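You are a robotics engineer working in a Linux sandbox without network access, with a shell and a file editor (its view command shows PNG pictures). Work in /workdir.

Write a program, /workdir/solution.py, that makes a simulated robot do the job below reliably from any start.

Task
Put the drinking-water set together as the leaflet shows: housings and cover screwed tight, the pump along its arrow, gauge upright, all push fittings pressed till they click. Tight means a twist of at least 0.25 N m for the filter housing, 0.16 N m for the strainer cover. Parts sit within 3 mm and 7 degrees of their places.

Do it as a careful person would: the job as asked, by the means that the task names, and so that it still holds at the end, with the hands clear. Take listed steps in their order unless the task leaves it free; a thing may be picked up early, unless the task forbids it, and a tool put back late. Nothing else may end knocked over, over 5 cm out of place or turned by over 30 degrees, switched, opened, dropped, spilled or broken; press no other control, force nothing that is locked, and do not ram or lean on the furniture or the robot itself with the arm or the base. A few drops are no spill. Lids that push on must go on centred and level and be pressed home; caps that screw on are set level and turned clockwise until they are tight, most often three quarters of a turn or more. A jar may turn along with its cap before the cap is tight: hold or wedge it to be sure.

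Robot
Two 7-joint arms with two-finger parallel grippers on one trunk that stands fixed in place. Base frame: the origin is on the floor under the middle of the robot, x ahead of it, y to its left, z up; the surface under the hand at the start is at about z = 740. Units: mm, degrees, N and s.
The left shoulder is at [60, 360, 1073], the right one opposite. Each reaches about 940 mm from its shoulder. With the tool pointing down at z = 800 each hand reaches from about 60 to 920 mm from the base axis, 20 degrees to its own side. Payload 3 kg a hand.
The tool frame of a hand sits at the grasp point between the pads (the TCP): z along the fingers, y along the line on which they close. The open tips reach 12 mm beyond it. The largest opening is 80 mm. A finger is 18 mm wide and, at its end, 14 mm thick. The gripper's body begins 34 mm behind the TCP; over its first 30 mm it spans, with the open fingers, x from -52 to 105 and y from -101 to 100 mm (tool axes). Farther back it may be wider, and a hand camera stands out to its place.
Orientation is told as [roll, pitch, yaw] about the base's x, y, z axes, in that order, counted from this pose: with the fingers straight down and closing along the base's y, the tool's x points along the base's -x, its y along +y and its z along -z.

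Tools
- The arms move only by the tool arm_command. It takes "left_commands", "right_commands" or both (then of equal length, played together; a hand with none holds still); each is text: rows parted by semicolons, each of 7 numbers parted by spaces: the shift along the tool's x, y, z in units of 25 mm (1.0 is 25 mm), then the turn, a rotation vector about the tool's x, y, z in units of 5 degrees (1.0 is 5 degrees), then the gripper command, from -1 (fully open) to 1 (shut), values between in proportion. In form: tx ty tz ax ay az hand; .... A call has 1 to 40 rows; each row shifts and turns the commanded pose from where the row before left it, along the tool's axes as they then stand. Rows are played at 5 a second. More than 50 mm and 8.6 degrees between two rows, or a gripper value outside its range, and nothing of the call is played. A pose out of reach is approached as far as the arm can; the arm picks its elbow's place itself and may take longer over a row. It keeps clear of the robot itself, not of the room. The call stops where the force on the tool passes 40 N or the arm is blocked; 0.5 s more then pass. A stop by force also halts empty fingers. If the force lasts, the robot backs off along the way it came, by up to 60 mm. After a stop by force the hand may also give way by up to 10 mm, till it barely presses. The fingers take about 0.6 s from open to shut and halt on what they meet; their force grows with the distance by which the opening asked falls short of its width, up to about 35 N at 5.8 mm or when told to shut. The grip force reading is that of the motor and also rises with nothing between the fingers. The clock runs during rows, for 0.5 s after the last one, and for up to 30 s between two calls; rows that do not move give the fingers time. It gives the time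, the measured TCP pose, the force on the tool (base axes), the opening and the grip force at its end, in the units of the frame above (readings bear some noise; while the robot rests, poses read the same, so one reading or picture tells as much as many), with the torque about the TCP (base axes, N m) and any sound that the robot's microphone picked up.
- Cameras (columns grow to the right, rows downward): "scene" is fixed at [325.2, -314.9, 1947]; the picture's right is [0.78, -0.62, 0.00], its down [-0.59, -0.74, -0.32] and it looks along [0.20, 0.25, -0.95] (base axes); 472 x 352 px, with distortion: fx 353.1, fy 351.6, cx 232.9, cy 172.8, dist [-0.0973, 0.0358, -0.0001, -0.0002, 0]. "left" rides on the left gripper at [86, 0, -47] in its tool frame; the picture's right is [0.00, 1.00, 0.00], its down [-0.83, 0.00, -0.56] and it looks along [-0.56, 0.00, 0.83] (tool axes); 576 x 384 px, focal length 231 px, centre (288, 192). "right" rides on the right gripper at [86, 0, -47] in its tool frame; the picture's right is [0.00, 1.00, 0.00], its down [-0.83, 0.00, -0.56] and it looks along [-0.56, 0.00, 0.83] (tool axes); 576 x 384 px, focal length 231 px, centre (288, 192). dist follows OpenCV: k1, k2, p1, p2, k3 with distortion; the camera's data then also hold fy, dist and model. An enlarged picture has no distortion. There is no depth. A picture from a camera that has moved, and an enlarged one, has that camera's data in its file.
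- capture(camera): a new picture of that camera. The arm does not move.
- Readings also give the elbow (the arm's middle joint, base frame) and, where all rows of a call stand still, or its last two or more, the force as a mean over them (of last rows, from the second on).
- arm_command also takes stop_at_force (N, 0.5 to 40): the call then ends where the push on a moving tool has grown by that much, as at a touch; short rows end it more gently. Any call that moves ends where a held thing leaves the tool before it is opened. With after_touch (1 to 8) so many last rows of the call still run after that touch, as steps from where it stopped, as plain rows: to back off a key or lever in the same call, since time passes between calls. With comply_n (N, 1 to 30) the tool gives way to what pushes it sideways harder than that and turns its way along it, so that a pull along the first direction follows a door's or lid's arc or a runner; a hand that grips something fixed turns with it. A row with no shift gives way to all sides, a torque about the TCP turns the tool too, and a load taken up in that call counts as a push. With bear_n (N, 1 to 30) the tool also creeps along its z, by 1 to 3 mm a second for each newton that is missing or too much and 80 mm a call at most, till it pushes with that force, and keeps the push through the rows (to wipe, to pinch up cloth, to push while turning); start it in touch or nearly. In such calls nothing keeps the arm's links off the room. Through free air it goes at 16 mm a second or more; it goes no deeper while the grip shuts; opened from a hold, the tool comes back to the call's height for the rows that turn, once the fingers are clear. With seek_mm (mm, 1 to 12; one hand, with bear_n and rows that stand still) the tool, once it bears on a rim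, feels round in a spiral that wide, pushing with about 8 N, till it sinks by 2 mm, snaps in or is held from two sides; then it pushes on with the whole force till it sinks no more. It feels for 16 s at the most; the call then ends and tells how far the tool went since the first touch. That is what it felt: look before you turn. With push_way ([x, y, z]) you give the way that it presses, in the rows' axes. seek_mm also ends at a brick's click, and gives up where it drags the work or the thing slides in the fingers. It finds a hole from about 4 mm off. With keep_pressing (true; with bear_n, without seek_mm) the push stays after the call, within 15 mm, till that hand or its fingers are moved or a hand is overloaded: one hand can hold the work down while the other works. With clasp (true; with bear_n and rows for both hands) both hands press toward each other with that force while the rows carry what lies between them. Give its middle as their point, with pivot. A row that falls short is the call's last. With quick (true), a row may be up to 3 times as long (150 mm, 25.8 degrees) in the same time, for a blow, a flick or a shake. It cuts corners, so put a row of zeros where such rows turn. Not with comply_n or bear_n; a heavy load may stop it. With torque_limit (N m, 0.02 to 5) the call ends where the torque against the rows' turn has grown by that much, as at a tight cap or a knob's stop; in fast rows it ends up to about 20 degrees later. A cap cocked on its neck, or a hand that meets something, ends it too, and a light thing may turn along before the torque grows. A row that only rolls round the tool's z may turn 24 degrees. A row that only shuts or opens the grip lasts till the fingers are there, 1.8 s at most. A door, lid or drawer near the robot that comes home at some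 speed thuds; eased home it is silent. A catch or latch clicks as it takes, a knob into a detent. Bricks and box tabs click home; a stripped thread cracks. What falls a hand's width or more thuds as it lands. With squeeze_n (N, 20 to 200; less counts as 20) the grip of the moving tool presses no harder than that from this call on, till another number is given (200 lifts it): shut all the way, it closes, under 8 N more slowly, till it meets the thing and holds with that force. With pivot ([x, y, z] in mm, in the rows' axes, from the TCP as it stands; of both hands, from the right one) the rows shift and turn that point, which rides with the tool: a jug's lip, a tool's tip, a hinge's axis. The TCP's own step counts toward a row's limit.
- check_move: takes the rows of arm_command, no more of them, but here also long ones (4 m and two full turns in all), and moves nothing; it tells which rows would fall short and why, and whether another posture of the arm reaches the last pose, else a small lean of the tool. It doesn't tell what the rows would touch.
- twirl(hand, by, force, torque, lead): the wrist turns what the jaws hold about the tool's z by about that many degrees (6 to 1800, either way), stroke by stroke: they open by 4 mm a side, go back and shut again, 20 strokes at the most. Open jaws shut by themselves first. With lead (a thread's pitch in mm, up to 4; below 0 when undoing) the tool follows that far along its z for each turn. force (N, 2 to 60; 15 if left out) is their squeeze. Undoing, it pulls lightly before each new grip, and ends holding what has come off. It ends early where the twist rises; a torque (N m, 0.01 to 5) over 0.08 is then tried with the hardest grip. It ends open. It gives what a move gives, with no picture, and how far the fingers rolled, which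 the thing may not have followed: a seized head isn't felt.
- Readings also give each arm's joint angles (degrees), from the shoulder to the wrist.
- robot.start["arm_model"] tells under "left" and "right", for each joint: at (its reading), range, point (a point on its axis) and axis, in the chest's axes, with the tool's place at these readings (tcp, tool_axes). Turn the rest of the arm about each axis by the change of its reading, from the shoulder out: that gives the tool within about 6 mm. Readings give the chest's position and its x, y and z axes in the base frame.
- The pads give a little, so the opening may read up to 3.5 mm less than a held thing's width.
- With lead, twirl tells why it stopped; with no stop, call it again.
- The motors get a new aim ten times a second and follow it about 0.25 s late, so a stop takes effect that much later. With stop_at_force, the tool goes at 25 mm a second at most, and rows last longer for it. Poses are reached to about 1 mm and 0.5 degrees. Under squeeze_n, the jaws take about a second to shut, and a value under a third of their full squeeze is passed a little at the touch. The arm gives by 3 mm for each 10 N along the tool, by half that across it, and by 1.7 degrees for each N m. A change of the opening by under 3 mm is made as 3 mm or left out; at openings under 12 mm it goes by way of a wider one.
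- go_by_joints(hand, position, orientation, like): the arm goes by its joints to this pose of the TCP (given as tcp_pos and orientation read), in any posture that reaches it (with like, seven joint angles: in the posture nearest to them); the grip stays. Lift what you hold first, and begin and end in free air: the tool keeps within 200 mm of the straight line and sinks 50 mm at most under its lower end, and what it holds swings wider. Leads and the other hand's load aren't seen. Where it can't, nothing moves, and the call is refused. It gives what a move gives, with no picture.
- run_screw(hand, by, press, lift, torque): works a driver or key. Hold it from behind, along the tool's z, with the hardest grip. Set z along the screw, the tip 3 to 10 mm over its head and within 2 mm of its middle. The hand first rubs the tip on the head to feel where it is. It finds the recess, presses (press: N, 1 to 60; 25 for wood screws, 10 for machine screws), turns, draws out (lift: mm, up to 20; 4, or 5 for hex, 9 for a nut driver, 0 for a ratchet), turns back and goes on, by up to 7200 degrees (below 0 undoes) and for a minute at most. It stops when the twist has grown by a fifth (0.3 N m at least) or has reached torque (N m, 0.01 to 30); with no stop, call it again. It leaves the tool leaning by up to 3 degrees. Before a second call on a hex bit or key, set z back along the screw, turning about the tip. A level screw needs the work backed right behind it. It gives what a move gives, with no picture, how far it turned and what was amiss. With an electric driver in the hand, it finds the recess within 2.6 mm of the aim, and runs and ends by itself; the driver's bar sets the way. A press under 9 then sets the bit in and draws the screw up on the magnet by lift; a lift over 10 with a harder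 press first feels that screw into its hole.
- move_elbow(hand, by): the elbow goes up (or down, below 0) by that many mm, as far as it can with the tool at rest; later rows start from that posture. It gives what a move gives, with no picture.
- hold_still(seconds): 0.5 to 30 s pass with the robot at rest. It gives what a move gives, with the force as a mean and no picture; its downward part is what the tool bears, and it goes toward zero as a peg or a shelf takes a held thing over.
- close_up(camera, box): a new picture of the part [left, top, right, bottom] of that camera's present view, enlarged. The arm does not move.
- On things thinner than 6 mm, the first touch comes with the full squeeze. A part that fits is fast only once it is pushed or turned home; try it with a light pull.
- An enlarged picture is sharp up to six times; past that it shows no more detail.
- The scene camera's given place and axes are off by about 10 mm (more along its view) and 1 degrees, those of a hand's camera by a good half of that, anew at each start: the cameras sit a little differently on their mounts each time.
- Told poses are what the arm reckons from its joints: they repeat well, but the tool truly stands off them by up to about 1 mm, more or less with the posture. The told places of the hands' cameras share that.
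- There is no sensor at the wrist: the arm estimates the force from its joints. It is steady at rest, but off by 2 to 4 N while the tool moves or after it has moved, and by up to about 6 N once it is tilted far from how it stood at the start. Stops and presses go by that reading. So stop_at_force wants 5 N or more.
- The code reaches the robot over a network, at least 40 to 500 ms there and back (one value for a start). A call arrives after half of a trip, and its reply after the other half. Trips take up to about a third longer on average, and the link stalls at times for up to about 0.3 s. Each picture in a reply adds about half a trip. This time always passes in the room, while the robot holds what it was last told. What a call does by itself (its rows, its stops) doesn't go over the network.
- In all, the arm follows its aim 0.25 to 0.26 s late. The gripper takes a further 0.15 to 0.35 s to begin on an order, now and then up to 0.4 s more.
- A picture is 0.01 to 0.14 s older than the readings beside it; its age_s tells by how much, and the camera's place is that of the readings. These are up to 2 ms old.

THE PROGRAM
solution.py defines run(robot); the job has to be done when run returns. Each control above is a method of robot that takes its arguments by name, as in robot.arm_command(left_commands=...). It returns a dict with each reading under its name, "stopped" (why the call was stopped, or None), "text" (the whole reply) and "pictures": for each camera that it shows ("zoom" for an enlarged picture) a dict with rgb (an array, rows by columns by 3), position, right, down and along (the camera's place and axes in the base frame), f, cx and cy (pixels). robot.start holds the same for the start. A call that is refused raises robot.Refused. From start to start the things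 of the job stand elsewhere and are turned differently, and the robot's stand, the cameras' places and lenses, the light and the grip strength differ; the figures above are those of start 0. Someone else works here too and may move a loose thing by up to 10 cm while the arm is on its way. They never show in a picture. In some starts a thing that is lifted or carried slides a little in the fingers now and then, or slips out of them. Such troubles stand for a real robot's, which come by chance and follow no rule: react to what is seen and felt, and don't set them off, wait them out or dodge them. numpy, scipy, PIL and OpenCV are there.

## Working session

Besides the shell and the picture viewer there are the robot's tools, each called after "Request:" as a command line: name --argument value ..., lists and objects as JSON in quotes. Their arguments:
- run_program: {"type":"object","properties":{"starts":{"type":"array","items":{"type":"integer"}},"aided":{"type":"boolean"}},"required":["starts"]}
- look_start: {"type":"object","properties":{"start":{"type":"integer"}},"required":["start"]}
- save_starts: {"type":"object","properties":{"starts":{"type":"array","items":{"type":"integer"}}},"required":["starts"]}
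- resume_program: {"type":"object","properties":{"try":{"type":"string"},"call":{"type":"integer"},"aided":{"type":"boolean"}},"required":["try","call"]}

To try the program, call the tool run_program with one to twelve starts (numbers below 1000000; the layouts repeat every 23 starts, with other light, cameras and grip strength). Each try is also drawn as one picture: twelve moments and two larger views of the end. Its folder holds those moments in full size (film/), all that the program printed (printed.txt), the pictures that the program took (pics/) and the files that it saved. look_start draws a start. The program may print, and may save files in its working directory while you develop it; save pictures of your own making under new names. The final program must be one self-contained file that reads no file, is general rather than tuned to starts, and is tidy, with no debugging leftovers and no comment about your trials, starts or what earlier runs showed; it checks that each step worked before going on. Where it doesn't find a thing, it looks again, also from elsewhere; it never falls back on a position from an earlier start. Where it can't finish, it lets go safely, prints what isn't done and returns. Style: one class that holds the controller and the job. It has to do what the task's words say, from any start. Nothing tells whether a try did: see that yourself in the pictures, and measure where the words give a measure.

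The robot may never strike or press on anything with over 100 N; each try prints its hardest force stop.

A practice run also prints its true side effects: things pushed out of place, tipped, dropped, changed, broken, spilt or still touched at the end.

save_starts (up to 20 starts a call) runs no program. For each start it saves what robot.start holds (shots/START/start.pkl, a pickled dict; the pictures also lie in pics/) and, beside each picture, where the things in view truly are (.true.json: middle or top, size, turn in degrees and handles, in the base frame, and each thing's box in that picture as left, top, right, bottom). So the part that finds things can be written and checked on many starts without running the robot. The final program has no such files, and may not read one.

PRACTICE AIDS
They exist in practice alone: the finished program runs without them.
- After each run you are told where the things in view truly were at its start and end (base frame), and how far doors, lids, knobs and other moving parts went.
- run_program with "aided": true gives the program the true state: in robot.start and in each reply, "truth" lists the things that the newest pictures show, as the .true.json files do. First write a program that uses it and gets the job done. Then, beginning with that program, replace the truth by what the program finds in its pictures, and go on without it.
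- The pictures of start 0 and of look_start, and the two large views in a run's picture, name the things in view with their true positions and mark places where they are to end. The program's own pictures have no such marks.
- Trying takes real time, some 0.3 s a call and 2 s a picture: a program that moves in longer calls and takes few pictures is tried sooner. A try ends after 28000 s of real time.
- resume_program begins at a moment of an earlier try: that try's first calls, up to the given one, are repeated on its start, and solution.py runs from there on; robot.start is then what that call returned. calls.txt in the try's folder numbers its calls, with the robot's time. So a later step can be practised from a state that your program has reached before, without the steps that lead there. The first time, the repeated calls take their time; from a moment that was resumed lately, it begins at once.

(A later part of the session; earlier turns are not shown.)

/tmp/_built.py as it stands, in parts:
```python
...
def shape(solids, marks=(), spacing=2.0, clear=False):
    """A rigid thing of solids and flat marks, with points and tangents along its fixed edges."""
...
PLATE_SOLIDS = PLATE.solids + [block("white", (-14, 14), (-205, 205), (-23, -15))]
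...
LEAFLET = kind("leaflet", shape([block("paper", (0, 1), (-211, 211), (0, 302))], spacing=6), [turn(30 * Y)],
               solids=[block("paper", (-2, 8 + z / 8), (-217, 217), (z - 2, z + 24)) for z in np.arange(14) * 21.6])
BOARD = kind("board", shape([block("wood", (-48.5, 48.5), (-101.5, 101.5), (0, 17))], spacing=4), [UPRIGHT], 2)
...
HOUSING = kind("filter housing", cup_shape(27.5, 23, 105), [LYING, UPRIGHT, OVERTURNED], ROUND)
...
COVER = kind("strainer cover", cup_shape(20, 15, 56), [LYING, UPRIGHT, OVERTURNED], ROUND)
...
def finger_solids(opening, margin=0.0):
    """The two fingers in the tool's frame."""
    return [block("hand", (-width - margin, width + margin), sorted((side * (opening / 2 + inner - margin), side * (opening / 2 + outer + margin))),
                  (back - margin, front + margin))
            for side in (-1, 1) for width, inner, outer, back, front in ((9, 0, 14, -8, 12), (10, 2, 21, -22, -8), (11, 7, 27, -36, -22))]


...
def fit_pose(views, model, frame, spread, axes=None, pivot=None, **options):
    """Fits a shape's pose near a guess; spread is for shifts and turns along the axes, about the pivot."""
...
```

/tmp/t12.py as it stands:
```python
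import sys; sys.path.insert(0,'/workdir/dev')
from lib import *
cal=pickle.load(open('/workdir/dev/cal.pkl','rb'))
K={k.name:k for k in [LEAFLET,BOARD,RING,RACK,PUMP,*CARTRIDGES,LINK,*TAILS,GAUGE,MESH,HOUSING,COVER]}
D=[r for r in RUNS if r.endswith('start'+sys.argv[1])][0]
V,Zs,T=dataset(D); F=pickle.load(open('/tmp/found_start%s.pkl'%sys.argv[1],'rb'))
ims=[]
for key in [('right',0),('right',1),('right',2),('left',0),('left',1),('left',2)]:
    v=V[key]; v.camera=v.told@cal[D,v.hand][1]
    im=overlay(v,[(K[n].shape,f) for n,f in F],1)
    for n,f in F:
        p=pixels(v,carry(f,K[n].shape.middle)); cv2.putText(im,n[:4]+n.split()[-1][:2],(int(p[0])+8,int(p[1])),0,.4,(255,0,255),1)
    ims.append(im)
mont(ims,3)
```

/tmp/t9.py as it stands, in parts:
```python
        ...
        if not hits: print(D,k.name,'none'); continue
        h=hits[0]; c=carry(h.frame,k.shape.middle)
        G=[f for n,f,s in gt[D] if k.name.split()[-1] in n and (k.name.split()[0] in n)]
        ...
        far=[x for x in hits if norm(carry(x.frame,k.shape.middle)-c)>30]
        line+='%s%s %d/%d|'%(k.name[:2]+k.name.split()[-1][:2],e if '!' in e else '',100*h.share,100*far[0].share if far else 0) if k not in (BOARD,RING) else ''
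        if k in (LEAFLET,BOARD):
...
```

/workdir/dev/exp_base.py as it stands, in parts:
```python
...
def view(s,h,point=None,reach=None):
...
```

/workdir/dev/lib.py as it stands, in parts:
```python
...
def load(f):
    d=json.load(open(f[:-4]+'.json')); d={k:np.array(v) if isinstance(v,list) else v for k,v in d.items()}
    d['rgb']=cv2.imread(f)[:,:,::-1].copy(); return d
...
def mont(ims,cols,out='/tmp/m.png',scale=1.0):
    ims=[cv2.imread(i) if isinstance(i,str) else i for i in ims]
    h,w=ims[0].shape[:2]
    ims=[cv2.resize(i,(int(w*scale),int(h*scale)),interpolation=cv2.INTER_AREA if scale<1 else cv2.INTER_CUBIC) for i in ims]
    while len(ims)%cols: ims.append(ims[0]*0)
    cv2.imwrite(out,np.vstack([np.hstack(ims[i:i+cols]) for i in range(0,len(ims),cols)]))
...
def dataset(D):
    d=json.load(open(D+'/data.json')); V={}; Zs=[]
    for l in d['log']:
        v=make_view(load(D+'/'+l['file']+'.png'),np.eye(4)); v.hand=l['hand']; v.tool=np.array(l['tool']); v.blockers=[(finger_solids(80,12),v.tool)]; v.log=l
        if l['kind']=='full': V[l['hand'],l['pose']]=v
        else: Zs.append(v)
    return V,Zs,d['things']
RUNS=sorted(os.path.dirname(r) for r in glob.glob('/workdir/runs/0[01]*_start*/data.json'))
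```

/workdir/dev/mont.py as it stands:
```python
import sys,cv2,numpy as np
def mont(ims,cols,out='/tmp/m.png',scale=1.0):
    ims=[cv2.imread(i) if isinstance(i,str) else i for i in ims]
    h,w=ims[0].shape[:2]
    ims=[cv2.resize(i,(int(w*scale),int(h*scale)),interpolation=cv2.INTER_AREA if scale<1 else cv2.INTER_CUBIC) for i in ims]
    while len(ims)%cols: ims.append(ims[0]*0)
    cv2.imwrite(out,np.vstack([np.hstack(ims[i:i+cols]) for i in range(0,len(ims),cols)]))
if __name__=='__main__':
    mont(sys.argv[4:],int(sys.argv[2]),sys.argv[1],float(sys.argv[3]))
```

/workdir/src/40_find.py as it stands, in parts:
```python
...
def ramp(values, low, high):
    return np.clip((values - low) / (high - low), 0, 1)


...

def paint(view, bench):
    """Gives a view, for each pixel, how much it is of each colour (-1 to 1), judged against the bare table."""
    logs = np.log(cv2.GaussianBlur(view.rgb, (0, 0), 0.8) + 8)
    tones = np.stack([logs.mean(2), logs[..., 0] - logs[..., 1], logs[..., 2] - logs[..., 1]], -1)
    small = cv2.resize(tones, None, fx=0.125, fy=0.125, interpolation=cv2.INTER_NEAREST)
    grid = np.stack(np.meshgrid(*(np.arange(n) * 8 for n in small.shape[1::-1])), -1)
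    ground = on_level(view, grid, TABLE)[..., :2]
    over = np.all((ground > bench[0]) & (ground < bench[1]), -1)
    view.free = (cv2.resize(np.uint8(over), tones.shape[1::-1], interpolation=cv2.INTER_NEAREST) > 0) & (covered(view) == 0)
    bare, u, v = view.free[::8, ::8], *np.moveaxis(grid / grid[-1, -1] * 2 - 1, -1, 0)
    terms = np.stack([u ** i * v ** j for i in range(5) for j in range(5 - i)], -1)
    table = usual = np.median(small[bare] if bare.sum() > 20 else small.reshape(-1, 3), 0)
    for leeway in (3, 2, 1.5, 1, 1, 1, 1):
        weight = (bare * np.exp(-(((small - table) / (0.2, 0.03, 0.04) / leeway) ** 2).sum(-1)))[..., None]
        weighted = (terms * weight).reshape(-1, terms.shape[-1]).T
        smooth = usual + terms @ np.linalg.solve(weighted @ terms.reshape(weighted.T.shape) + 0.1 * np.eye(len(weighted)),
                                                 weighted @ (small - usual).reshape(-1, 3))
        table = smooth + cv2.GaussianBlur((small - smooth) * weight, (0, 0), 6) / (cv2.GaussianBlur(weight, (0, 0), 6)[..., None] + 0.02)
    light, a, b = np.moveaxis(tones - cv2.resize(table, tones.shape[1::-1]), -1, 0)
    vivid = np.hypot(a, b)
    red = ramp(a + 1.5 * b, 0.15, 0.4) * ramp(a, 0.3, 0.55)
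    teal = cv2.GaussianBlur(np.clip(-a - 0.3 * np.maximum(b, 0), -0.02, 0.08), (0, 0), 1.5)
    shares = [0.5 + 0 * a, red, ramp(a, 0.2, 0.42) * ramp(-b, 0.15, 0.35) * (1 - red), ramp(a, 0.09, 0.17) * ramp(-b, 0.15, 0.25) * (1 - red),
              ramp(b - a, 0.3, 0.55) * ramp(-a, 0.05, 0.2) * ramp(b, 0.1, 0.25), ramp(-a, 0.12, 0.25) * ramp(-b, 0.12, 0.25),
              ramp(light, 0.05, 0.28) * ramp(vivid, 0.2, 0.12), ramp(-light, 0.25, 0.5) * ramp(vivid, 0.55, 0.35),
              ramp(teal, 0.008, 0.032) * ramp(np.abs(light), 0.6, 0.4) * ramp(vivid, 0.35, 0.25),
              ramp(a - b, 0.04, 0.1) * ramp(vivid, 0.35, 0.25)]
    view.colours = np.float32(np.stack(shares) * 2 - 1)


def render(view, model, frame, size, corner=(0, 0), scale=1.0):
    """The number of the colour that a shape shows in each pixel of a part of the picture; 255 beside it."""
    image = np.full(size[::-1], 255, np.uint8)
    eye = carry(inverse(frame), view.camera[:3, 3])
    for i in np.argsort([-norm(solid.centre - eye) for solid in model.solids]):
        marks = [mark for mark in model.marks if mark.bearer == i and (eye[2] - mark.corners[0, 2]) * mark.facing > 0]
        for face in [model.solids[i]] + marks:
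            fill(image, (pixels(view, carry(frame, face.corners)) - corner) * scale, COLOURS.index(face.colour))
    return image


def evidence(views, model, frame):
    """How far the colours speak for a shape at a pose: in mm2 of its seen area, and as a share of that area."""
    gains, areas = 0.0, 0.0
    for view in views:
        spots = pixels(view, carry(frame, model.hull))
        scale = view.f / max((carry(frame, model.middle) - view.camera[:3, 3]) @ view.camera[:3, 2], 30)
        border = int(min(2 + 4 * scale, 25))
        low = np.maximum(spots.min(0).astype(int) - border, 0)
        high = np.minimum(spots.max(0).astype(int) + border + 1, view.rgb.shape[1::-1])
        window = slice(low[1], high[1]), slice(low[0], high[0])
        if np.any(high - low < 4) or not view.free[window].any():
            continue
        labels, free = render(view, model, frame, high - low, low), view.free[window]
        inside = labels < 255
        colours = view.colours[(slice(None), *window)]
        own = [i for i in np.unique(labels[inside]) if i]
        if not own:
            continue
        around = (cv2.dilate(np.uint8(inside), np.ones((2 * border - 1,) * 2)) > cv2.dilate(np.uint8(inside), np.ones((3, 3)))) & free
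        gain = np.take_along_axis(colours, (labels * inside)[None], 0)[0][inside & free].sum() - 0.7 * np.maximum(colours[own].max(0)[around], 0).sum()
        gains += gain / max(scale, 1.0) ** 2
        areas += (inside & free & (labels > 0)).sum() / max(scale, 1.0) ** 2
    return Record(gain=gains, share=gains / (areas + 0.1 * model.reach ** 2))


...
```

```bash
cd /workdir && python3 - <<'EOF'
s=open('src/40_find.py').read()
old=s[s.index("        inside = labels < 255\n"):s.index("    return Record(gain=gains")]
new='''        inside = np.uint8(labels < 255)
        counts = np.bincount((labels * inside).ravel())
        counts[0] = 0
        if not counts.any():
            continue
        colours = view.colours[(slice(None), *window)]
        weights = (np.minimum(np.sqrt(counts.max() / np.maximum(counts, 1)), 3) * (counts > 0))[labels * inside] * free
        around = (cv2.dilate(inside, np.ones((2 * border - 1,) * 2)) > cv2.dilate(inside, np.ones((3, 3)))) & free
        gain = (np.take_along_axis(colours, (labels * inside)[None], 0)[0] * weights).sum()
        gains += (gain - 0.7 * np.maximum(colours[counts > 0].max(0)[around], 0).sum()) / max(scale, 1.0) ** 2
        areas += weights.sum() / max(scale, 1.0) ** 2
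'''
s=s.replace(old,new)
open('src/40_find.py','w').write(s)
s=open('/tmp/t9.py').read()
s=s.replace("        h=hits[0]; c=","""        for h in hits[:4]:
            if k not in (LEAFLET,BOARD):
                r=fit_pose(vs,k.shape,h.frame,(3,3,.3,.2,.2,5),spans=(6,3),contrast=5 if k.shape.clear else 12,guesses=100); h.edge=r.score; h.fit=r.frame
            else: h.edge=0
        hits=hits[:4]
        h=hits[0]; c=""")
s=s.replace("'%s%s %d/%d|'%(k.name[:2]+k.name.split()[-1][:2],e if '!' in e else '',100*h.share,100*far[0].share if far else 0)","'%s%s %d,%d%s|'%(k.name[:2]+k.name.split()[-1][:2],e if '!' in e else '',100*h.share,100*h.edge,'/%d,%d'%(100*far[0].share,100*far[0].edge) if far else '')")
open('/tmp/t9.py','w').write(s)
EOF
(python3 /tmp/t9.py 0 1 2 3 4 5 > /tmp/a.txt &  python3 /tmp/t9.py 6 7 8 9 10 > /tmp/b.txt; wait); cat /tmp/a.txt /tmp/b.txt;  python3 /tmp/t12.py 13
```

```text
Traceback (most recent call last):
  File "/tmp/t9.py", line 13, in <module>
    t=time.time(); hits=[find_leaflet(vs,P)] if k is LEAFLET else search(vs,k,k.rests[:2 if k.shape.clear else 1],k.level,[(280,P[1,3]-650),(1000,P[1,3]+650)])
                                                                  ~~~~~~^^^^^^^^^^^^^^^^^^^^^^^^^^^^^^^^^^^^^^^^^^^^^^^^^^^^^^^^^^^^^^^^^^^^^^^^^^^^^^^^^^^^^^^
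  File "/tmp/_built.py", line 649, in search
    marks = np.array([evidence(views, model, frame).share for frame in guesses])
                      ~~~~~~~~^^^^^^^^^^^^^^^^^^^^^
  File "/tmp/_built.py", line 596, in evidence
    gains += (gain - 0.7 * np.maximum(colours[counts > 0].max(0)[around], 0).sum()) / max(scale, 1.0) ** 2
                                      ~~~~~~~^^^^^^^^^^^^
IndexError: boolean index did not match indexed array along axis 0; size of axis is 10 but size of corresponding boolean axis is 4
Traceback (most recent call last):
  File "/tmp/t9.py", line 13, in <module>
    t=time.time(); hits=[find_leaflet(vs,P)] if k is LEAFLET else search(vs,k,k.rests[:2 if k.shape.clear else 1],k.level,[(280,P[1,3]-650),(1000,P[1,3]+650)])
                                                                  ~~~~~~^^^^^^^^^^^^^^^^^^^^^^^^^^^^^^^^^^^^^^^^^^^^^^^^^^^^^^^^^^^^^^^^^^^^^^^^^^^^^^^^^^^^^^^
  File "/tmp/_built.py", line 649, in search
    marks = np.array([evidence(views, model, frame).share for frame in guesses])
                      ~~~~~~~~^^^^^^^^^^^^^^^^^^^^^
  File "/tmp/_built.py", line 596, in evidence
    gains += (gain - 0.7 * np.maximum(colours[counts > 0].max(0)[around], 0).sum()) / max(scale, 1.0) ** 2
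                                      ~~~~~~~^^^^^^^^^^^^
IndexError: boolean index did not match indexed array along axis 0; size of axis is 10 but size of corresponding boolean axis is 4
```

View /tmp/m.png

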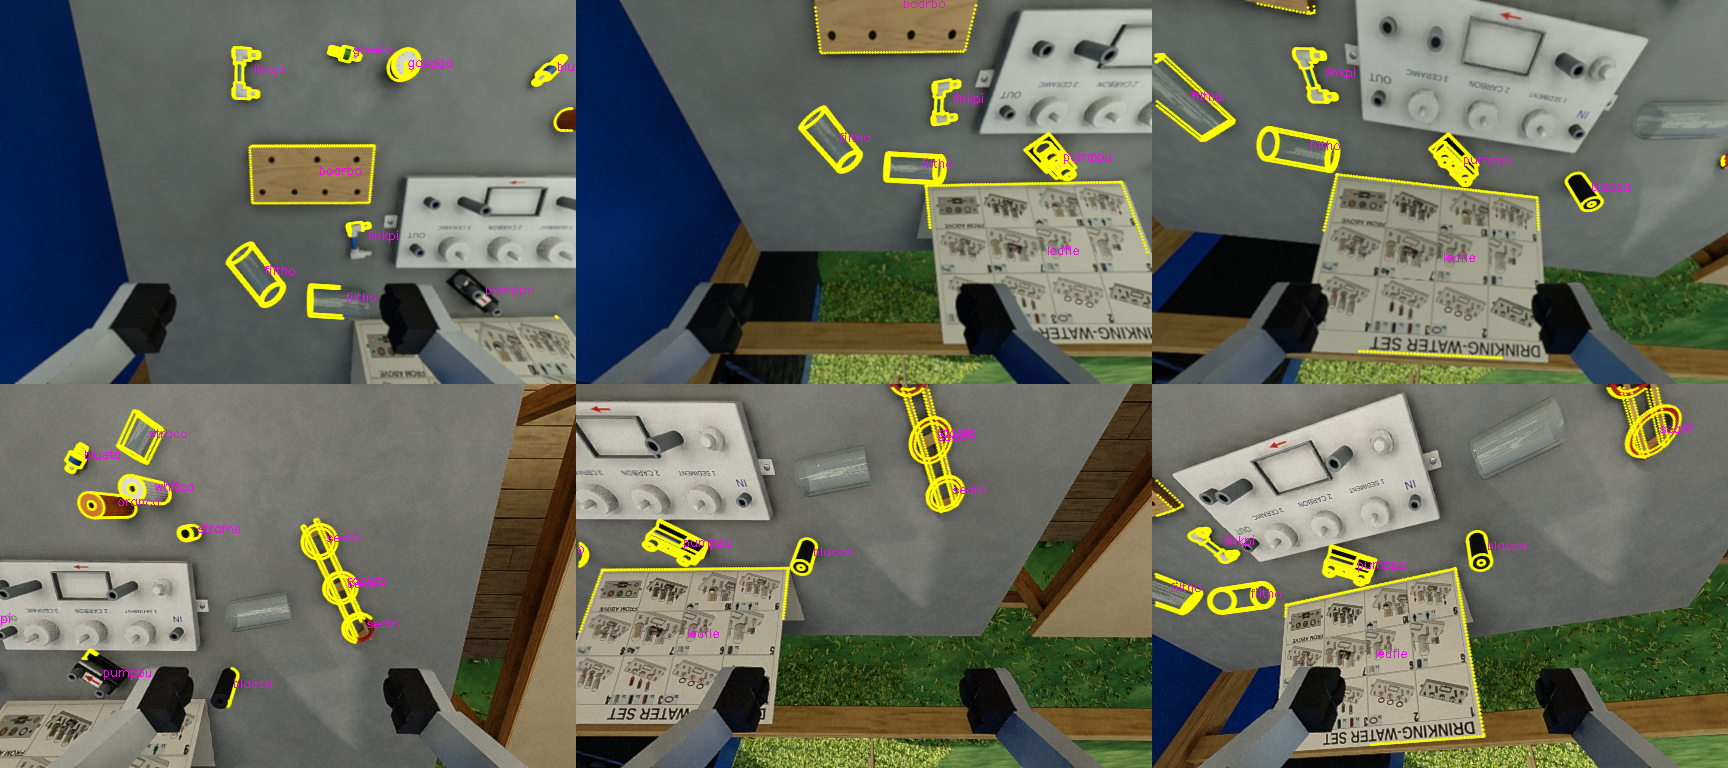

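```bash
cd /workdir && sed -i 's/counts = np.bincount((labels \* inside).ravel())/counts = np.bincount((labels * inside).ravel(), minlength=len(COLOURS))/' src/40_find.py && cat > /tmp/t14.py <<'EOF'
import sys; sys.path.insert(0,'/workdir/dev')
from lib import *
import lib
src=open('/workdir/src/40_find.py').read(); src=src[src.index('def paint'):src.index('def render')].replace("    vivid = np.hypot(a, b)\n","    vivid = np.hypot(a, b); view.lab=np.dstack([light,a,b])\n")
exec(src)
cal=pickle.load(open('/workdir/dev/cal.pkl','rb')); gt=pickle.load(open('/workdir/dev/gt.pkl','rb'))
ims=[]
for D in RUNS:
    V,Zs,T=dataset(D); P=cal[D,'right'][0]; bench=P[:2,3]+np.array([[-410,-690],[420,690]])
    F=pickle.load(open('/tmp/found_%s.pkl'%D.split('_')[-1],'rb'))
    for hand in ('right','left'):
        I=[];O=[]
        for key,v in V.items():
            if key[0]!=hand or key[1]>2: continue
            v.camera=v.told@cal[D,v.hand][1]; v.blockers=[(finger_solids(80,3),v.tool),(PLATE_SOLIDS,P),(LEAFLET.solids,F[0][1]),(BOARD.solids,F[1][1])]; paint(v,bench)
            m=np.zeros(v.free.shape,bool)
            for n,f,_ in gt[D]:
                if 'housing' in n or 'cover' in n: m|=render(v,(HOUSING if 'housing' in n else COVER).shape,f,(576,384))<255
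            l=v.lab[...,0]; tex=cv2.GaussianBlur(np.abs(l-cv2.GaussianBlur(l,(0,0),2)),(0,0),2)
            Q=np.dstack([cv2.GaussianBlur(v.lab,(0,0),1.5),tex]); I.append(Q[(cv2.erode(np.uint8(m),np.ones((5,5)))>0)&v.free]); O.append(Q[~m&v.free])
            if D.endswith('start13') and key in (('left',0),('left',2)) or D.endswith('t2') and key==('left',0):
                ims+=[v.rgb[:,:,::-1].astype('u1')]+[cv2.cvtColor(np.clip(x,0,255).astype('u1'),8) for x in (100-Q[...,1]*3000,Q[...,3]*8000)]
        I=np.vstack(I);O=np.vstack(O)
        if len(I): print(D[-7:],hand[0],'in a',(np.percentile(I[:,1],[25,50,75])*1000).round(),'b',(np.median(I[:,2])*1000).round(),'tex',(np.percentile(I[:,3],[25,50])*1000).round(1),'| out a',(np.percentile(O[:,1],[5,16,84])*1000).round(1),'b',(np.percentile(O[:,2],[16,84])*1000).round(),'tex',(np.percentile(O[:,3],[50,80])*1000).round(1))
mont(ims,3)
EOF
python3 /tmp/t14.py
```

```text
_start1 r in a [-80. -63. -47.] b 11.0 tex [10.  16.7] | out a [-10.6  -4.7   5.2] b [-7.  6.] tex [3.5 9.9]
_start1 l in a [-95. -70. -51.] b 33.0 tex [14.9 21.8] | out a [-9.8 -5.3  8.6] b [-10.   6.] tex [ 7.4 12.1]
start12 r in a [-52. -41. -29.] b -8.0 tex [16.4 25.6] | out a [-7.9 -3.9  4.9] b [-5.  5.] tex [ 4.7 10.8]
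start12 l in a [-69. -57. -45.] b 7.0 tex [11.1 16.1] | out a [-8.3 -4.5  6.6] b [-7.  5.] tex [ 6.2 11. ]
start13 r in a [-49. -35. -19.] b -15.0 tex [16.3 22.6] | out a [-8.7 -4.2  4.7] b [-6.  5.] tex [4.4 8.1]
start13 l in a [-46. -25. -14.] b -8.0 tex [13.8 22.2] | out a [-9.  -4.8  7.4] b [-9.  5.] tex [ 6.8 12.2]
start18 r in a [-67. -49. -30.] b 22.0 tex [15.2 23.3] | out a [-8.6 -4.2  5.7] b [-7.  6.] tex [4.9 9.1]
start18 l in a [-75. -61. -43.] b 17.0 tex [14.8 22. ] | out a [-9.6 -5.4  8.1] b [-10.   6.] tex [ 7.5 11.7]
_start2 r in a [-77. -61. -41.] b 26.0 tex [11.9 20. ] | out a [-10.1  -4.1   4.7] b [-5.  5.] tex [3.3 7.6]
_start2 l in a [-66. -49. -25.] b 2.0 tex [21.6 32.5] | out a [-8.1 -4.   5.5] b [-6.  5.] tex [4.  8.2]
start20 r in a [-49. -35. -27.] b -1.0 tex [14.1 22.3] | out a [-8.  -4.5  6.2] b [-7.  5.] tex [6.3 9.6]
start20 l in a [-53. -42. -30.] b -10.0 tex [ 8.3 18.5] | out a [-5.6 -3.1  6. ] b [-7.  4.] tex [ 3.4 11.1]
start22 r in a [-72. -58. -44.] b 10.0 tex [12.6 19.6] | out a [-6.8 -3.4  5.1] b [-7.  5.] tex [3.6 9.9]
start22 l in a [-65. -52. -39.] b 14.0 tex [14.3 22. ] | out a [-5.5 -3.   6.3] b [-7.  4.] tex [ 3.6 13.1]
_start3 r in a [-65. -52. -36.] b -4.0 tex [ 9.8 16.2] | out a [-7.7 -3.9  5.3] b [-7.  6.] tex [ 4.  10.1]
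_start3 l in a [-61. -44. -31.] b -10.0 tex [18.6 28. ] | out a [-7.4 -4.2  6.8] b [-8.  5.] tex [5.3 8.3]
_start5 r in a [-53. -42. -33.] b -4.0 tex [10.2 17.4] | out a [-5.7 -3.1  4.3] b [-5.  5.] tex [4.4 7.8]
_start5 l in a [-51. -40. -30.] b -3.0 tex [15.  21.8] | out a [-6.3 -3.5  5.9] b [-7.  5.] tex [ 4.9 11. ]
_start6 r in a [-90. -61. -41.] b 11.0 tex [27.4 40.1] | out a [-11.3  -4.9   4.9] b [-5.  7.] tex [4.4 8. ]
_start6 l in a [-98. -71. -46.] b 9.0 tex [19.6 32.5] | out a [-13.6  -5.6   7.9] b [-9.  7.] tex [ 5.  11.5]
_start7 r in a [-57. -43. -23.] b -1.0 tex [15.  24.7] | out a [-12.3  -5.5   5.8] b [-6.  6.] tex [6.1 9.2]
_start7 l in a [-62. -47. -32.] b 5.0 tex [17.  26.2] | out a [-7.2 -3.1  5.6] b [-7.  4.] tex [4.1 9.5]
```

View /tmp/m.png

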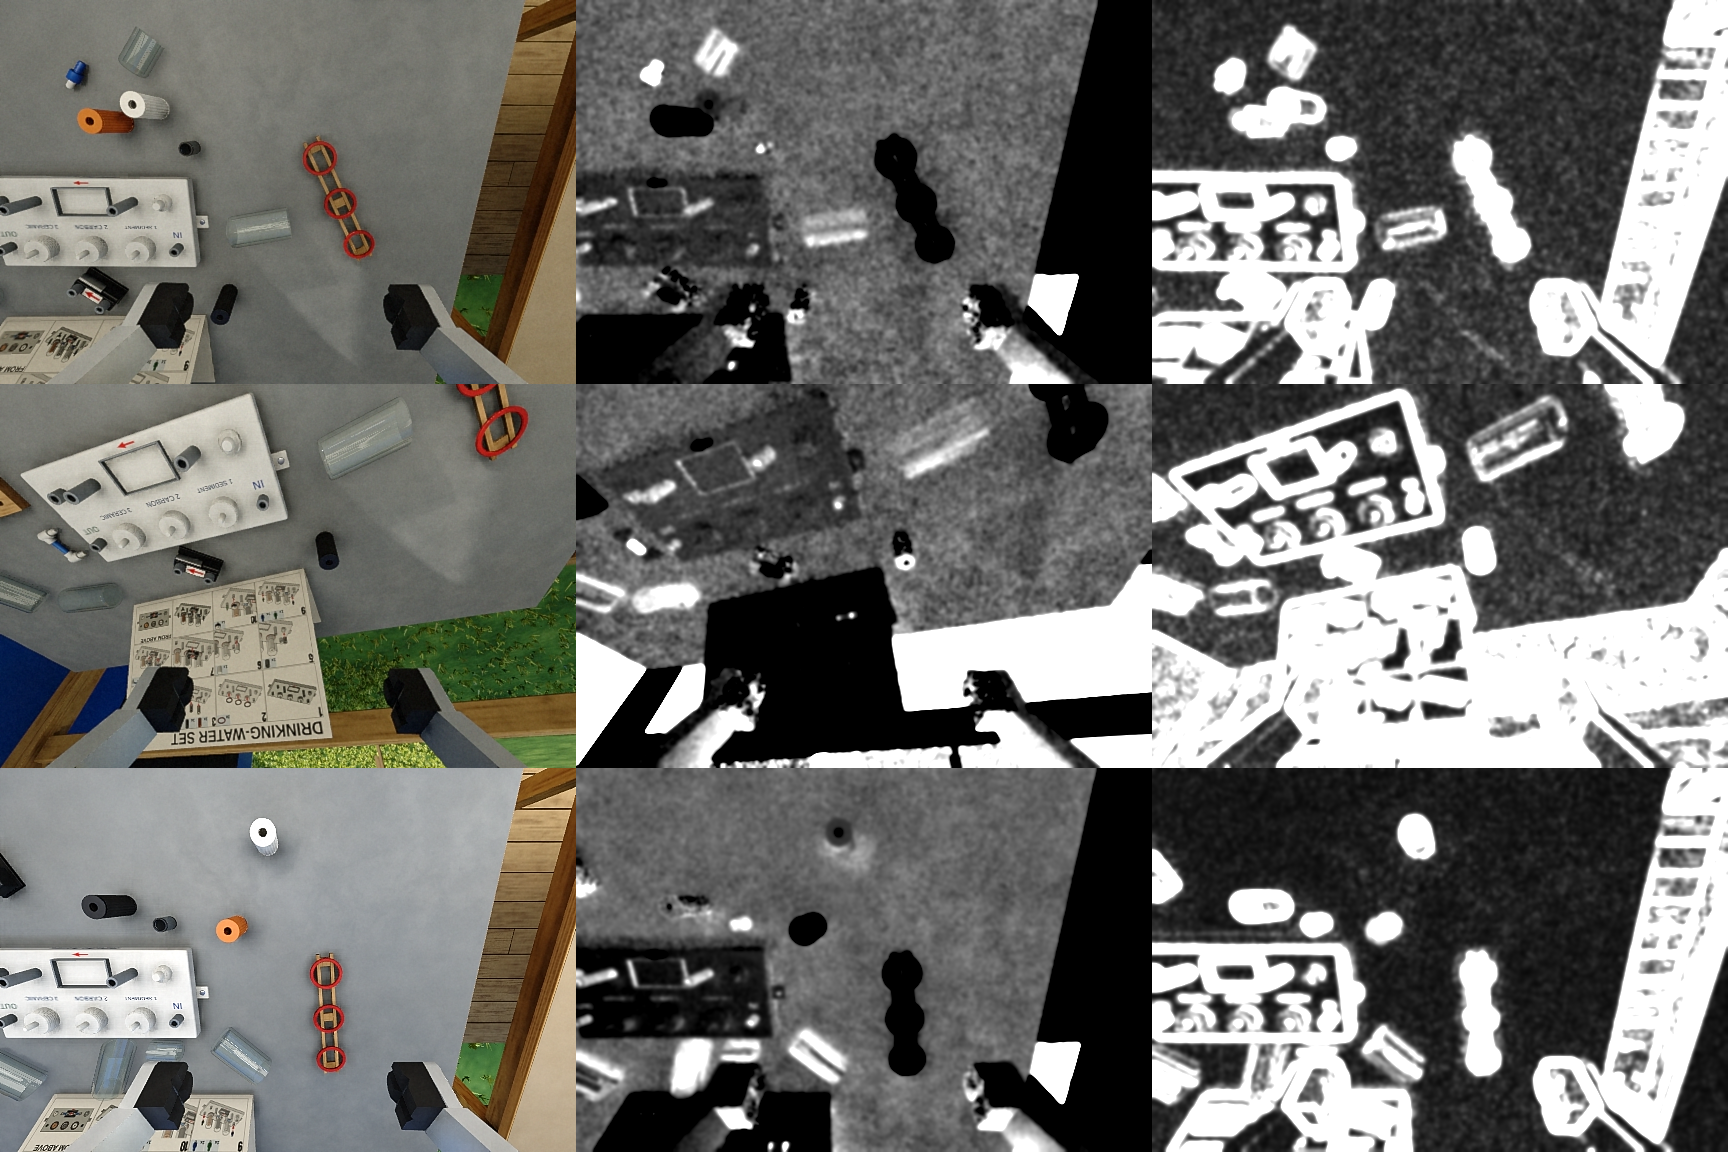

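```bash
cd /workdir && python3 - <<'EOF'
s=open('src/40_find.py').read()
s=s.replace('''    teal = cv2.GaussianBlur(np.clip(-a - 0.3 * np.maximum(b, 0), -0.02, 0.08), (0, 0), 1.5)
''','''    teal = cv2.GaussianBlur(np.clip(-a - 0.25 * np.maximum(b, 0), -0.02, 0.08), (0, 0), 1.5)
    streaks = cv2.GaussianBlur(np.abs(light - cv2.GaussianBlur(light, (0, 0), 2)), (0, 0), 2)
    teal += np.clip(streaks - 1.3 * np.percentile(streaks, 30), 0, 0.012) * ramp(teal, -0.002, 0.006)
''').replace("ramp(teal, 0.008, 0.032)","ramp(teal, 0.008, 0.03)")
open('src/40_find.py','w').write(s)
EOF
(python3 /tmp/t9.py 0 1 2 3 4 5 > /tmp/a.txt &  python3 /tmp/t9.py 6 7 8 9 10 > /tmp/b.txt; wait); cat /tmp/a.txt /tmp/b.txt
```

```text
9_start1 11s lele 76,0|0.56|0.65|rara 35,52|pupu 34,35/26,8|blca 84,58|orca 31,63|lipi 54,47/53,50|lipi 53,50/50,19|blta168/69!!! 51,15|grta 59,33/51,16|gaga 35,40/22,13|whca 57,59/32,7|stme 75,55/30,19|fiho 92,28/89,23|fiho 89,23|fiho 76,27/55,14|stco 87,31|
_start12 10s lele 45,0|0.50|0.66|rara 39,52|pupu 38,43|blca 61,71|orca 39,73|lipi 47,41/42,50|lipi 42,50|blta 55,44|grta 55,42|gaga 41,41|whca 59,69|stme 77,49/22,12|fiho 86,32/79,29|fiho 78,28/75,29|fiho 75,29|stco 91,37|
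_start13 10s lele 37,0|0.51|0.67|rara 37,63|pupu 37,45/20,10|blca 82,61|orca 43,73|lipi 52,45/43,52|lipi 43,52|blta 38,43/16,14|grta 52,44/16,14|gaga 43,46|whca 55,73|stme 77,49/47,24|fiho 74,25/74,26|fiho 74,26|fiho 49,34|stco 89,31|
_start18 11s lele 64,0|0.55|0.70|rara 24,58|pupu 43,44|blca 83,68|orca 47,77|lipi 59,55/42,53|lipi 42,53/37,26|blta 51,47/39,22|grta 58,38/39,22|gaga 35,49|whca 52,71/13,10|stme 79,54/41,25|fiho 87,30|fiho 75,33/70,31|fiho 70,31/29,17|stco 86,27|
0_start2 12s lele 67,0|0.54|0.80|rara 34,61|pupu 49,53/13,10|blca 82,58/14,14|orca 52,68|lipi 46,50/39,42|lipi 39,42|blta 41,48|grta 55,48|gaga 45,49|whca 56,60|stme 81,47|fiho 87,31|fiho 80,37/57,32|fiho 57,32/51,24|stco 80,35|
_start20 12s lele 38,0|0.44|0.71|rara 18,41|pupu 49,39|blca 70,64|orca 63,68|lipi 35,40/33,44|lipi 33,44|blta 40,38|grta 40,37|gaga 32,38|whca 37,72|stme 74,56/27,13|fiho 84,32/81,32|fiho 81,32/74,31|fiho 74,31|stco 83,32|
_start22 10s lele 64,0|0.59|0.74|rara 43,64|pupu 41,44|blca 85,63|orca 54,73|lipi 47,48/38,46|lipi 38,46|blta 56,43|grta 61,42|gaga 40,57|whca 61,68|stme 82,54/26,19|fiho 91,28/88,29|fiho 88,29|fiho 74,29|stco 84,29|
0_start3 10s lele 39,0|0.55|0.69|rara 37,59|pupu 57,48/32,10|blca 72,49/54,19|orca 40,69|lipi 55,49/47,42|lipi 47,42|blta 37,39|grta 68,38|gaga1/167!!! 33,40|whca 41,71|stme 80,50/21,8|fiho 92,24/82,31|fiho 82,31/72,26|fiho 72,26|stco 86,27/48,9|
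0_start5 11s lele 4,0|0.53|0.70|rara 42,53|pupu 52,55|blca 74,65/23,11|orca 24,83|lipi 38,39/36,46|lipi 36,46|blta 48,47|grta 49,55|gaga0/176!!! 36,47|whca 54,69|stme 78,53|fiho 87,27/77,30|fiho 77,30/72,35|fiho 72,35|stco 83,27|
0_start6 13s lele 25,0|0.65|0.77|rara 33,58|pupu 43,54/14,27|blca 78,71|orca 45,74/21,23|lipi 42,57/36,55|lipi 36,55/35,20|blta 48,46/35,15|grta 49,51/35,15|gaga1/31!!! 32,50|whca 35,59|stme 84,55/30,25|fiho 89,38/85,37|fiho 85,37|fiho 66,30|stco 86,46|
0_start7 12s lele 48,0|0.52|0.71|rara 29,59|pupu 40,49/26,10|blca 70,64/50,8|orca 33,75|lipi 50,59/49,58|lipi 49,58|blta 53,50|grta 56,47|gaga 44,51|whca 36,74|stme 71,55/42,14|fiho 75,35/75,35|fiho 75,35|fiho 74,32|stco 85,34/39,9|
```

```bash
cd /workdir
ls runs/025_start0/film runs/027_start0 runs/026_start0 | head -50; cat runs/027_start0/printed.txt | head -30; python3 dev/mont.py /tmp/m.png 3 0.8 $(ls runs/025_start0/film/*.png | head -6)
```

```text
runs/025_start0/film:
00_736s.png
01_736s.png
02_776s.png
03_776s.png
04_776s.png
05_819s.png
06_819s.png
07_863s.png
08_863s.png
09_863s.png
10_865s.png
11_865s.png

runs/026_start0:
calls.txt
film
film.png
pics
printed.txt
solution.py

runs/027_start0:
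calls.txt
film
film.png
pics
printed.txt
solution.py
go R 3.8s [ -5.  39.  -7.  91.   9.  40. -16.] [-44.  48.  42.  89. -39.  47.  10.] 0.5 0.1 
located green hose tail [ 817.65 -487.14  749.14] z [ 0.87 -0.5   0.  ] x [ 0. -0. -1.] [np.float64(0.48)]
    green hose tail [817.0, -488.0, 749.0] yaw 60.0 tilt 90 [18.0, 18.0, 47.0] [740.0, 758.0]
Traceback (most recent call last):
  File "solution.py", line 873, in run
    t=link_grasp(f,25,45); s.go(h,shifted(t,40*Z),joints=True); f=refit(s,h,k,f,(3,3,.3,.2,.2,3)); t=link_grasp(f,25,45)
                           ~~~~^^^^^^^^^^^^^^^^^^^^^^^^^^^^^^^
  File "solution.py", line 795, in go
    if not np.isfinite(p.strain[0]): raise Exception('UNREACHABLE %s'%t[:3,3])
                                     ^^^^^^^^^^^^^^^^^^^^^^^^^^^^^^^^^^^^^^^^^
Exception: UNREACHABLE [ 818.95 -487.89  797.  ]
```

View /tmp/m.png

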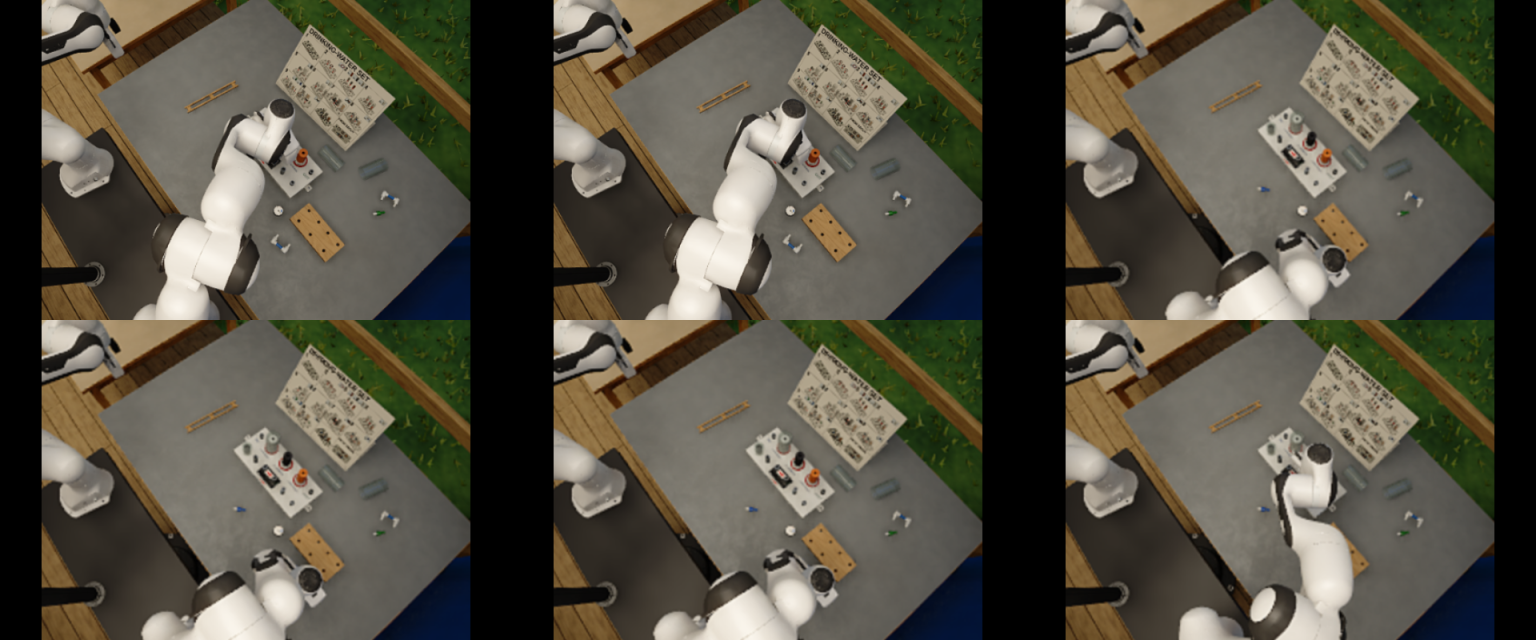

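```bash
cd /workdir && ls runs/00[4-8]_start0/pics | head -60; ls runs/00[4-8]_start0
```

```text
runs/004_start0/pics:
000_left.json
000_left.png
000_right.json
000_right.png
000_scene.json
000_scene.png
004_right.json
004_right.png
005_zoom.json
005_zoom.png
006_zoom.json
006_zoom.png
007_zoom.json
007_zoom.png
009_right.json
009_right.png
010_scene.json
010_scene.png
011_zoom.json
011_zoom.png

runs/005_start0/pics:
000_left.json
000_left.png
000_right.json
000_right.png
000_scene.json
000_scene.png
003_right.json
003_right.png
004_zoom.json
004_zoom.png
006_zoom.json
006_zoom.png
007_zoom.json
007_zoom.png
008_zoom.json
008_zoom.png
009_zoom.json
009_zoom.png
010_zoom.json
010_zoom.png
011_zoom.json
011_zoom.png
012_zoom.json
012_zoom.png
013_zoom.json
013_zoom.png
014_zoom.json
014_zoom.png
015_zoom.json
015_zoom.png
016_zoom.json
016_zoom.png

runs/006_start0/pics:
000_left.json
000_left.png
000_right.json
runs/004_start0:
calls.txt
film
film.png
pics
printed.txt
solution.py

runs/005_start0:
calls.txt
film
film.png
pics
printed.txt
solution.py

runs/006_start0:
calls.txt
film
film.png
pics
printed.txt
solution.py

runs/007_start0:
calls.txt
film
film.png
pics
printed.txt
solution.py

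runs/008_start0:
calls.txt
film
film.png
pics
printed.txt
solution.py
```

```bash
cd /workdir && python3 dev/mont.py /tmp/m.png 6 0.45 $(ls runs/00[67]_start0/pics/0[0-2]*_{left,right}.png runs/008_start0/pics/0[0-1]*_{left,right}.png 2>/dev/null| grep -v 000_ | head -24); ls runs/00[67]_start0/pics/0[0-2]*_{left,right}.png runs/008_start0/pics/0[0-1]*_{left,right}.png 2>/dev/null| grep -v 000_ | head -24 | tr '\n' ' '
```

```text
runs/006_start0/pics/006_right.png runs/006_start0/pics/010_right.png runs/006_start0/pics/015_right.png runs/006_start0/pics/020_right.png runs/006_start0/pics/023_right.png runs/006_start0/pics/027_right.png runs/008_start0/pics/006_right.png runs/008_start0/pics/009_right.png runs/008_start0/pics/018_right.png 
```

View /tmp/m.png

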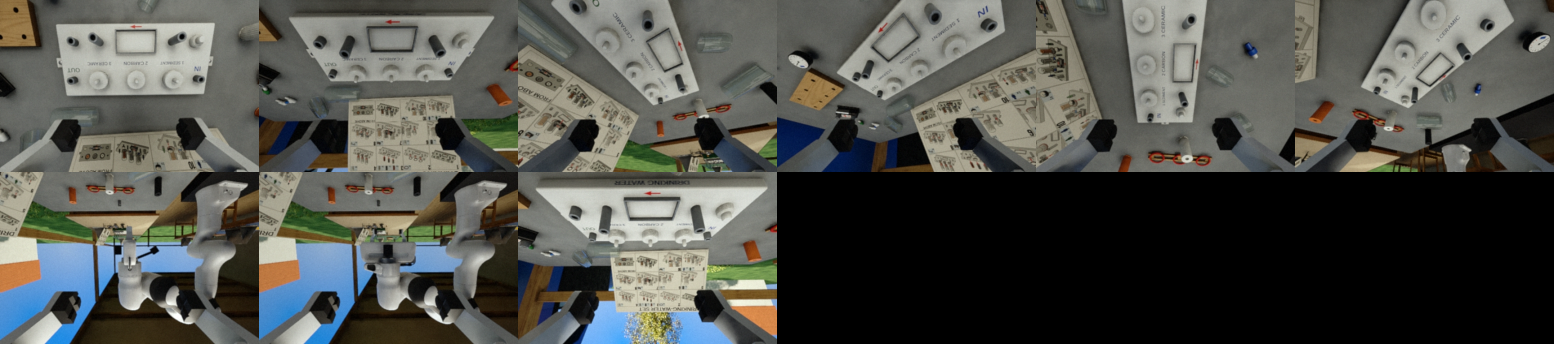

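```bash
cd /workdir && python3 - <<'EOF'
import cv2,numpy as np
a=[cv2.resize(cv2.imread('runs/008_start0/pics/%03d_right.png'%i)[100:310,210:390],None,fx=2.5,fy=2.5,interpolation=cv2.INTER_CUBIC)[::-1,::-1] for i in (6,9)]
cv2.imwrite('/tmp/m.png',np.hstack(a))
EOF
```

```text
(no output)
```

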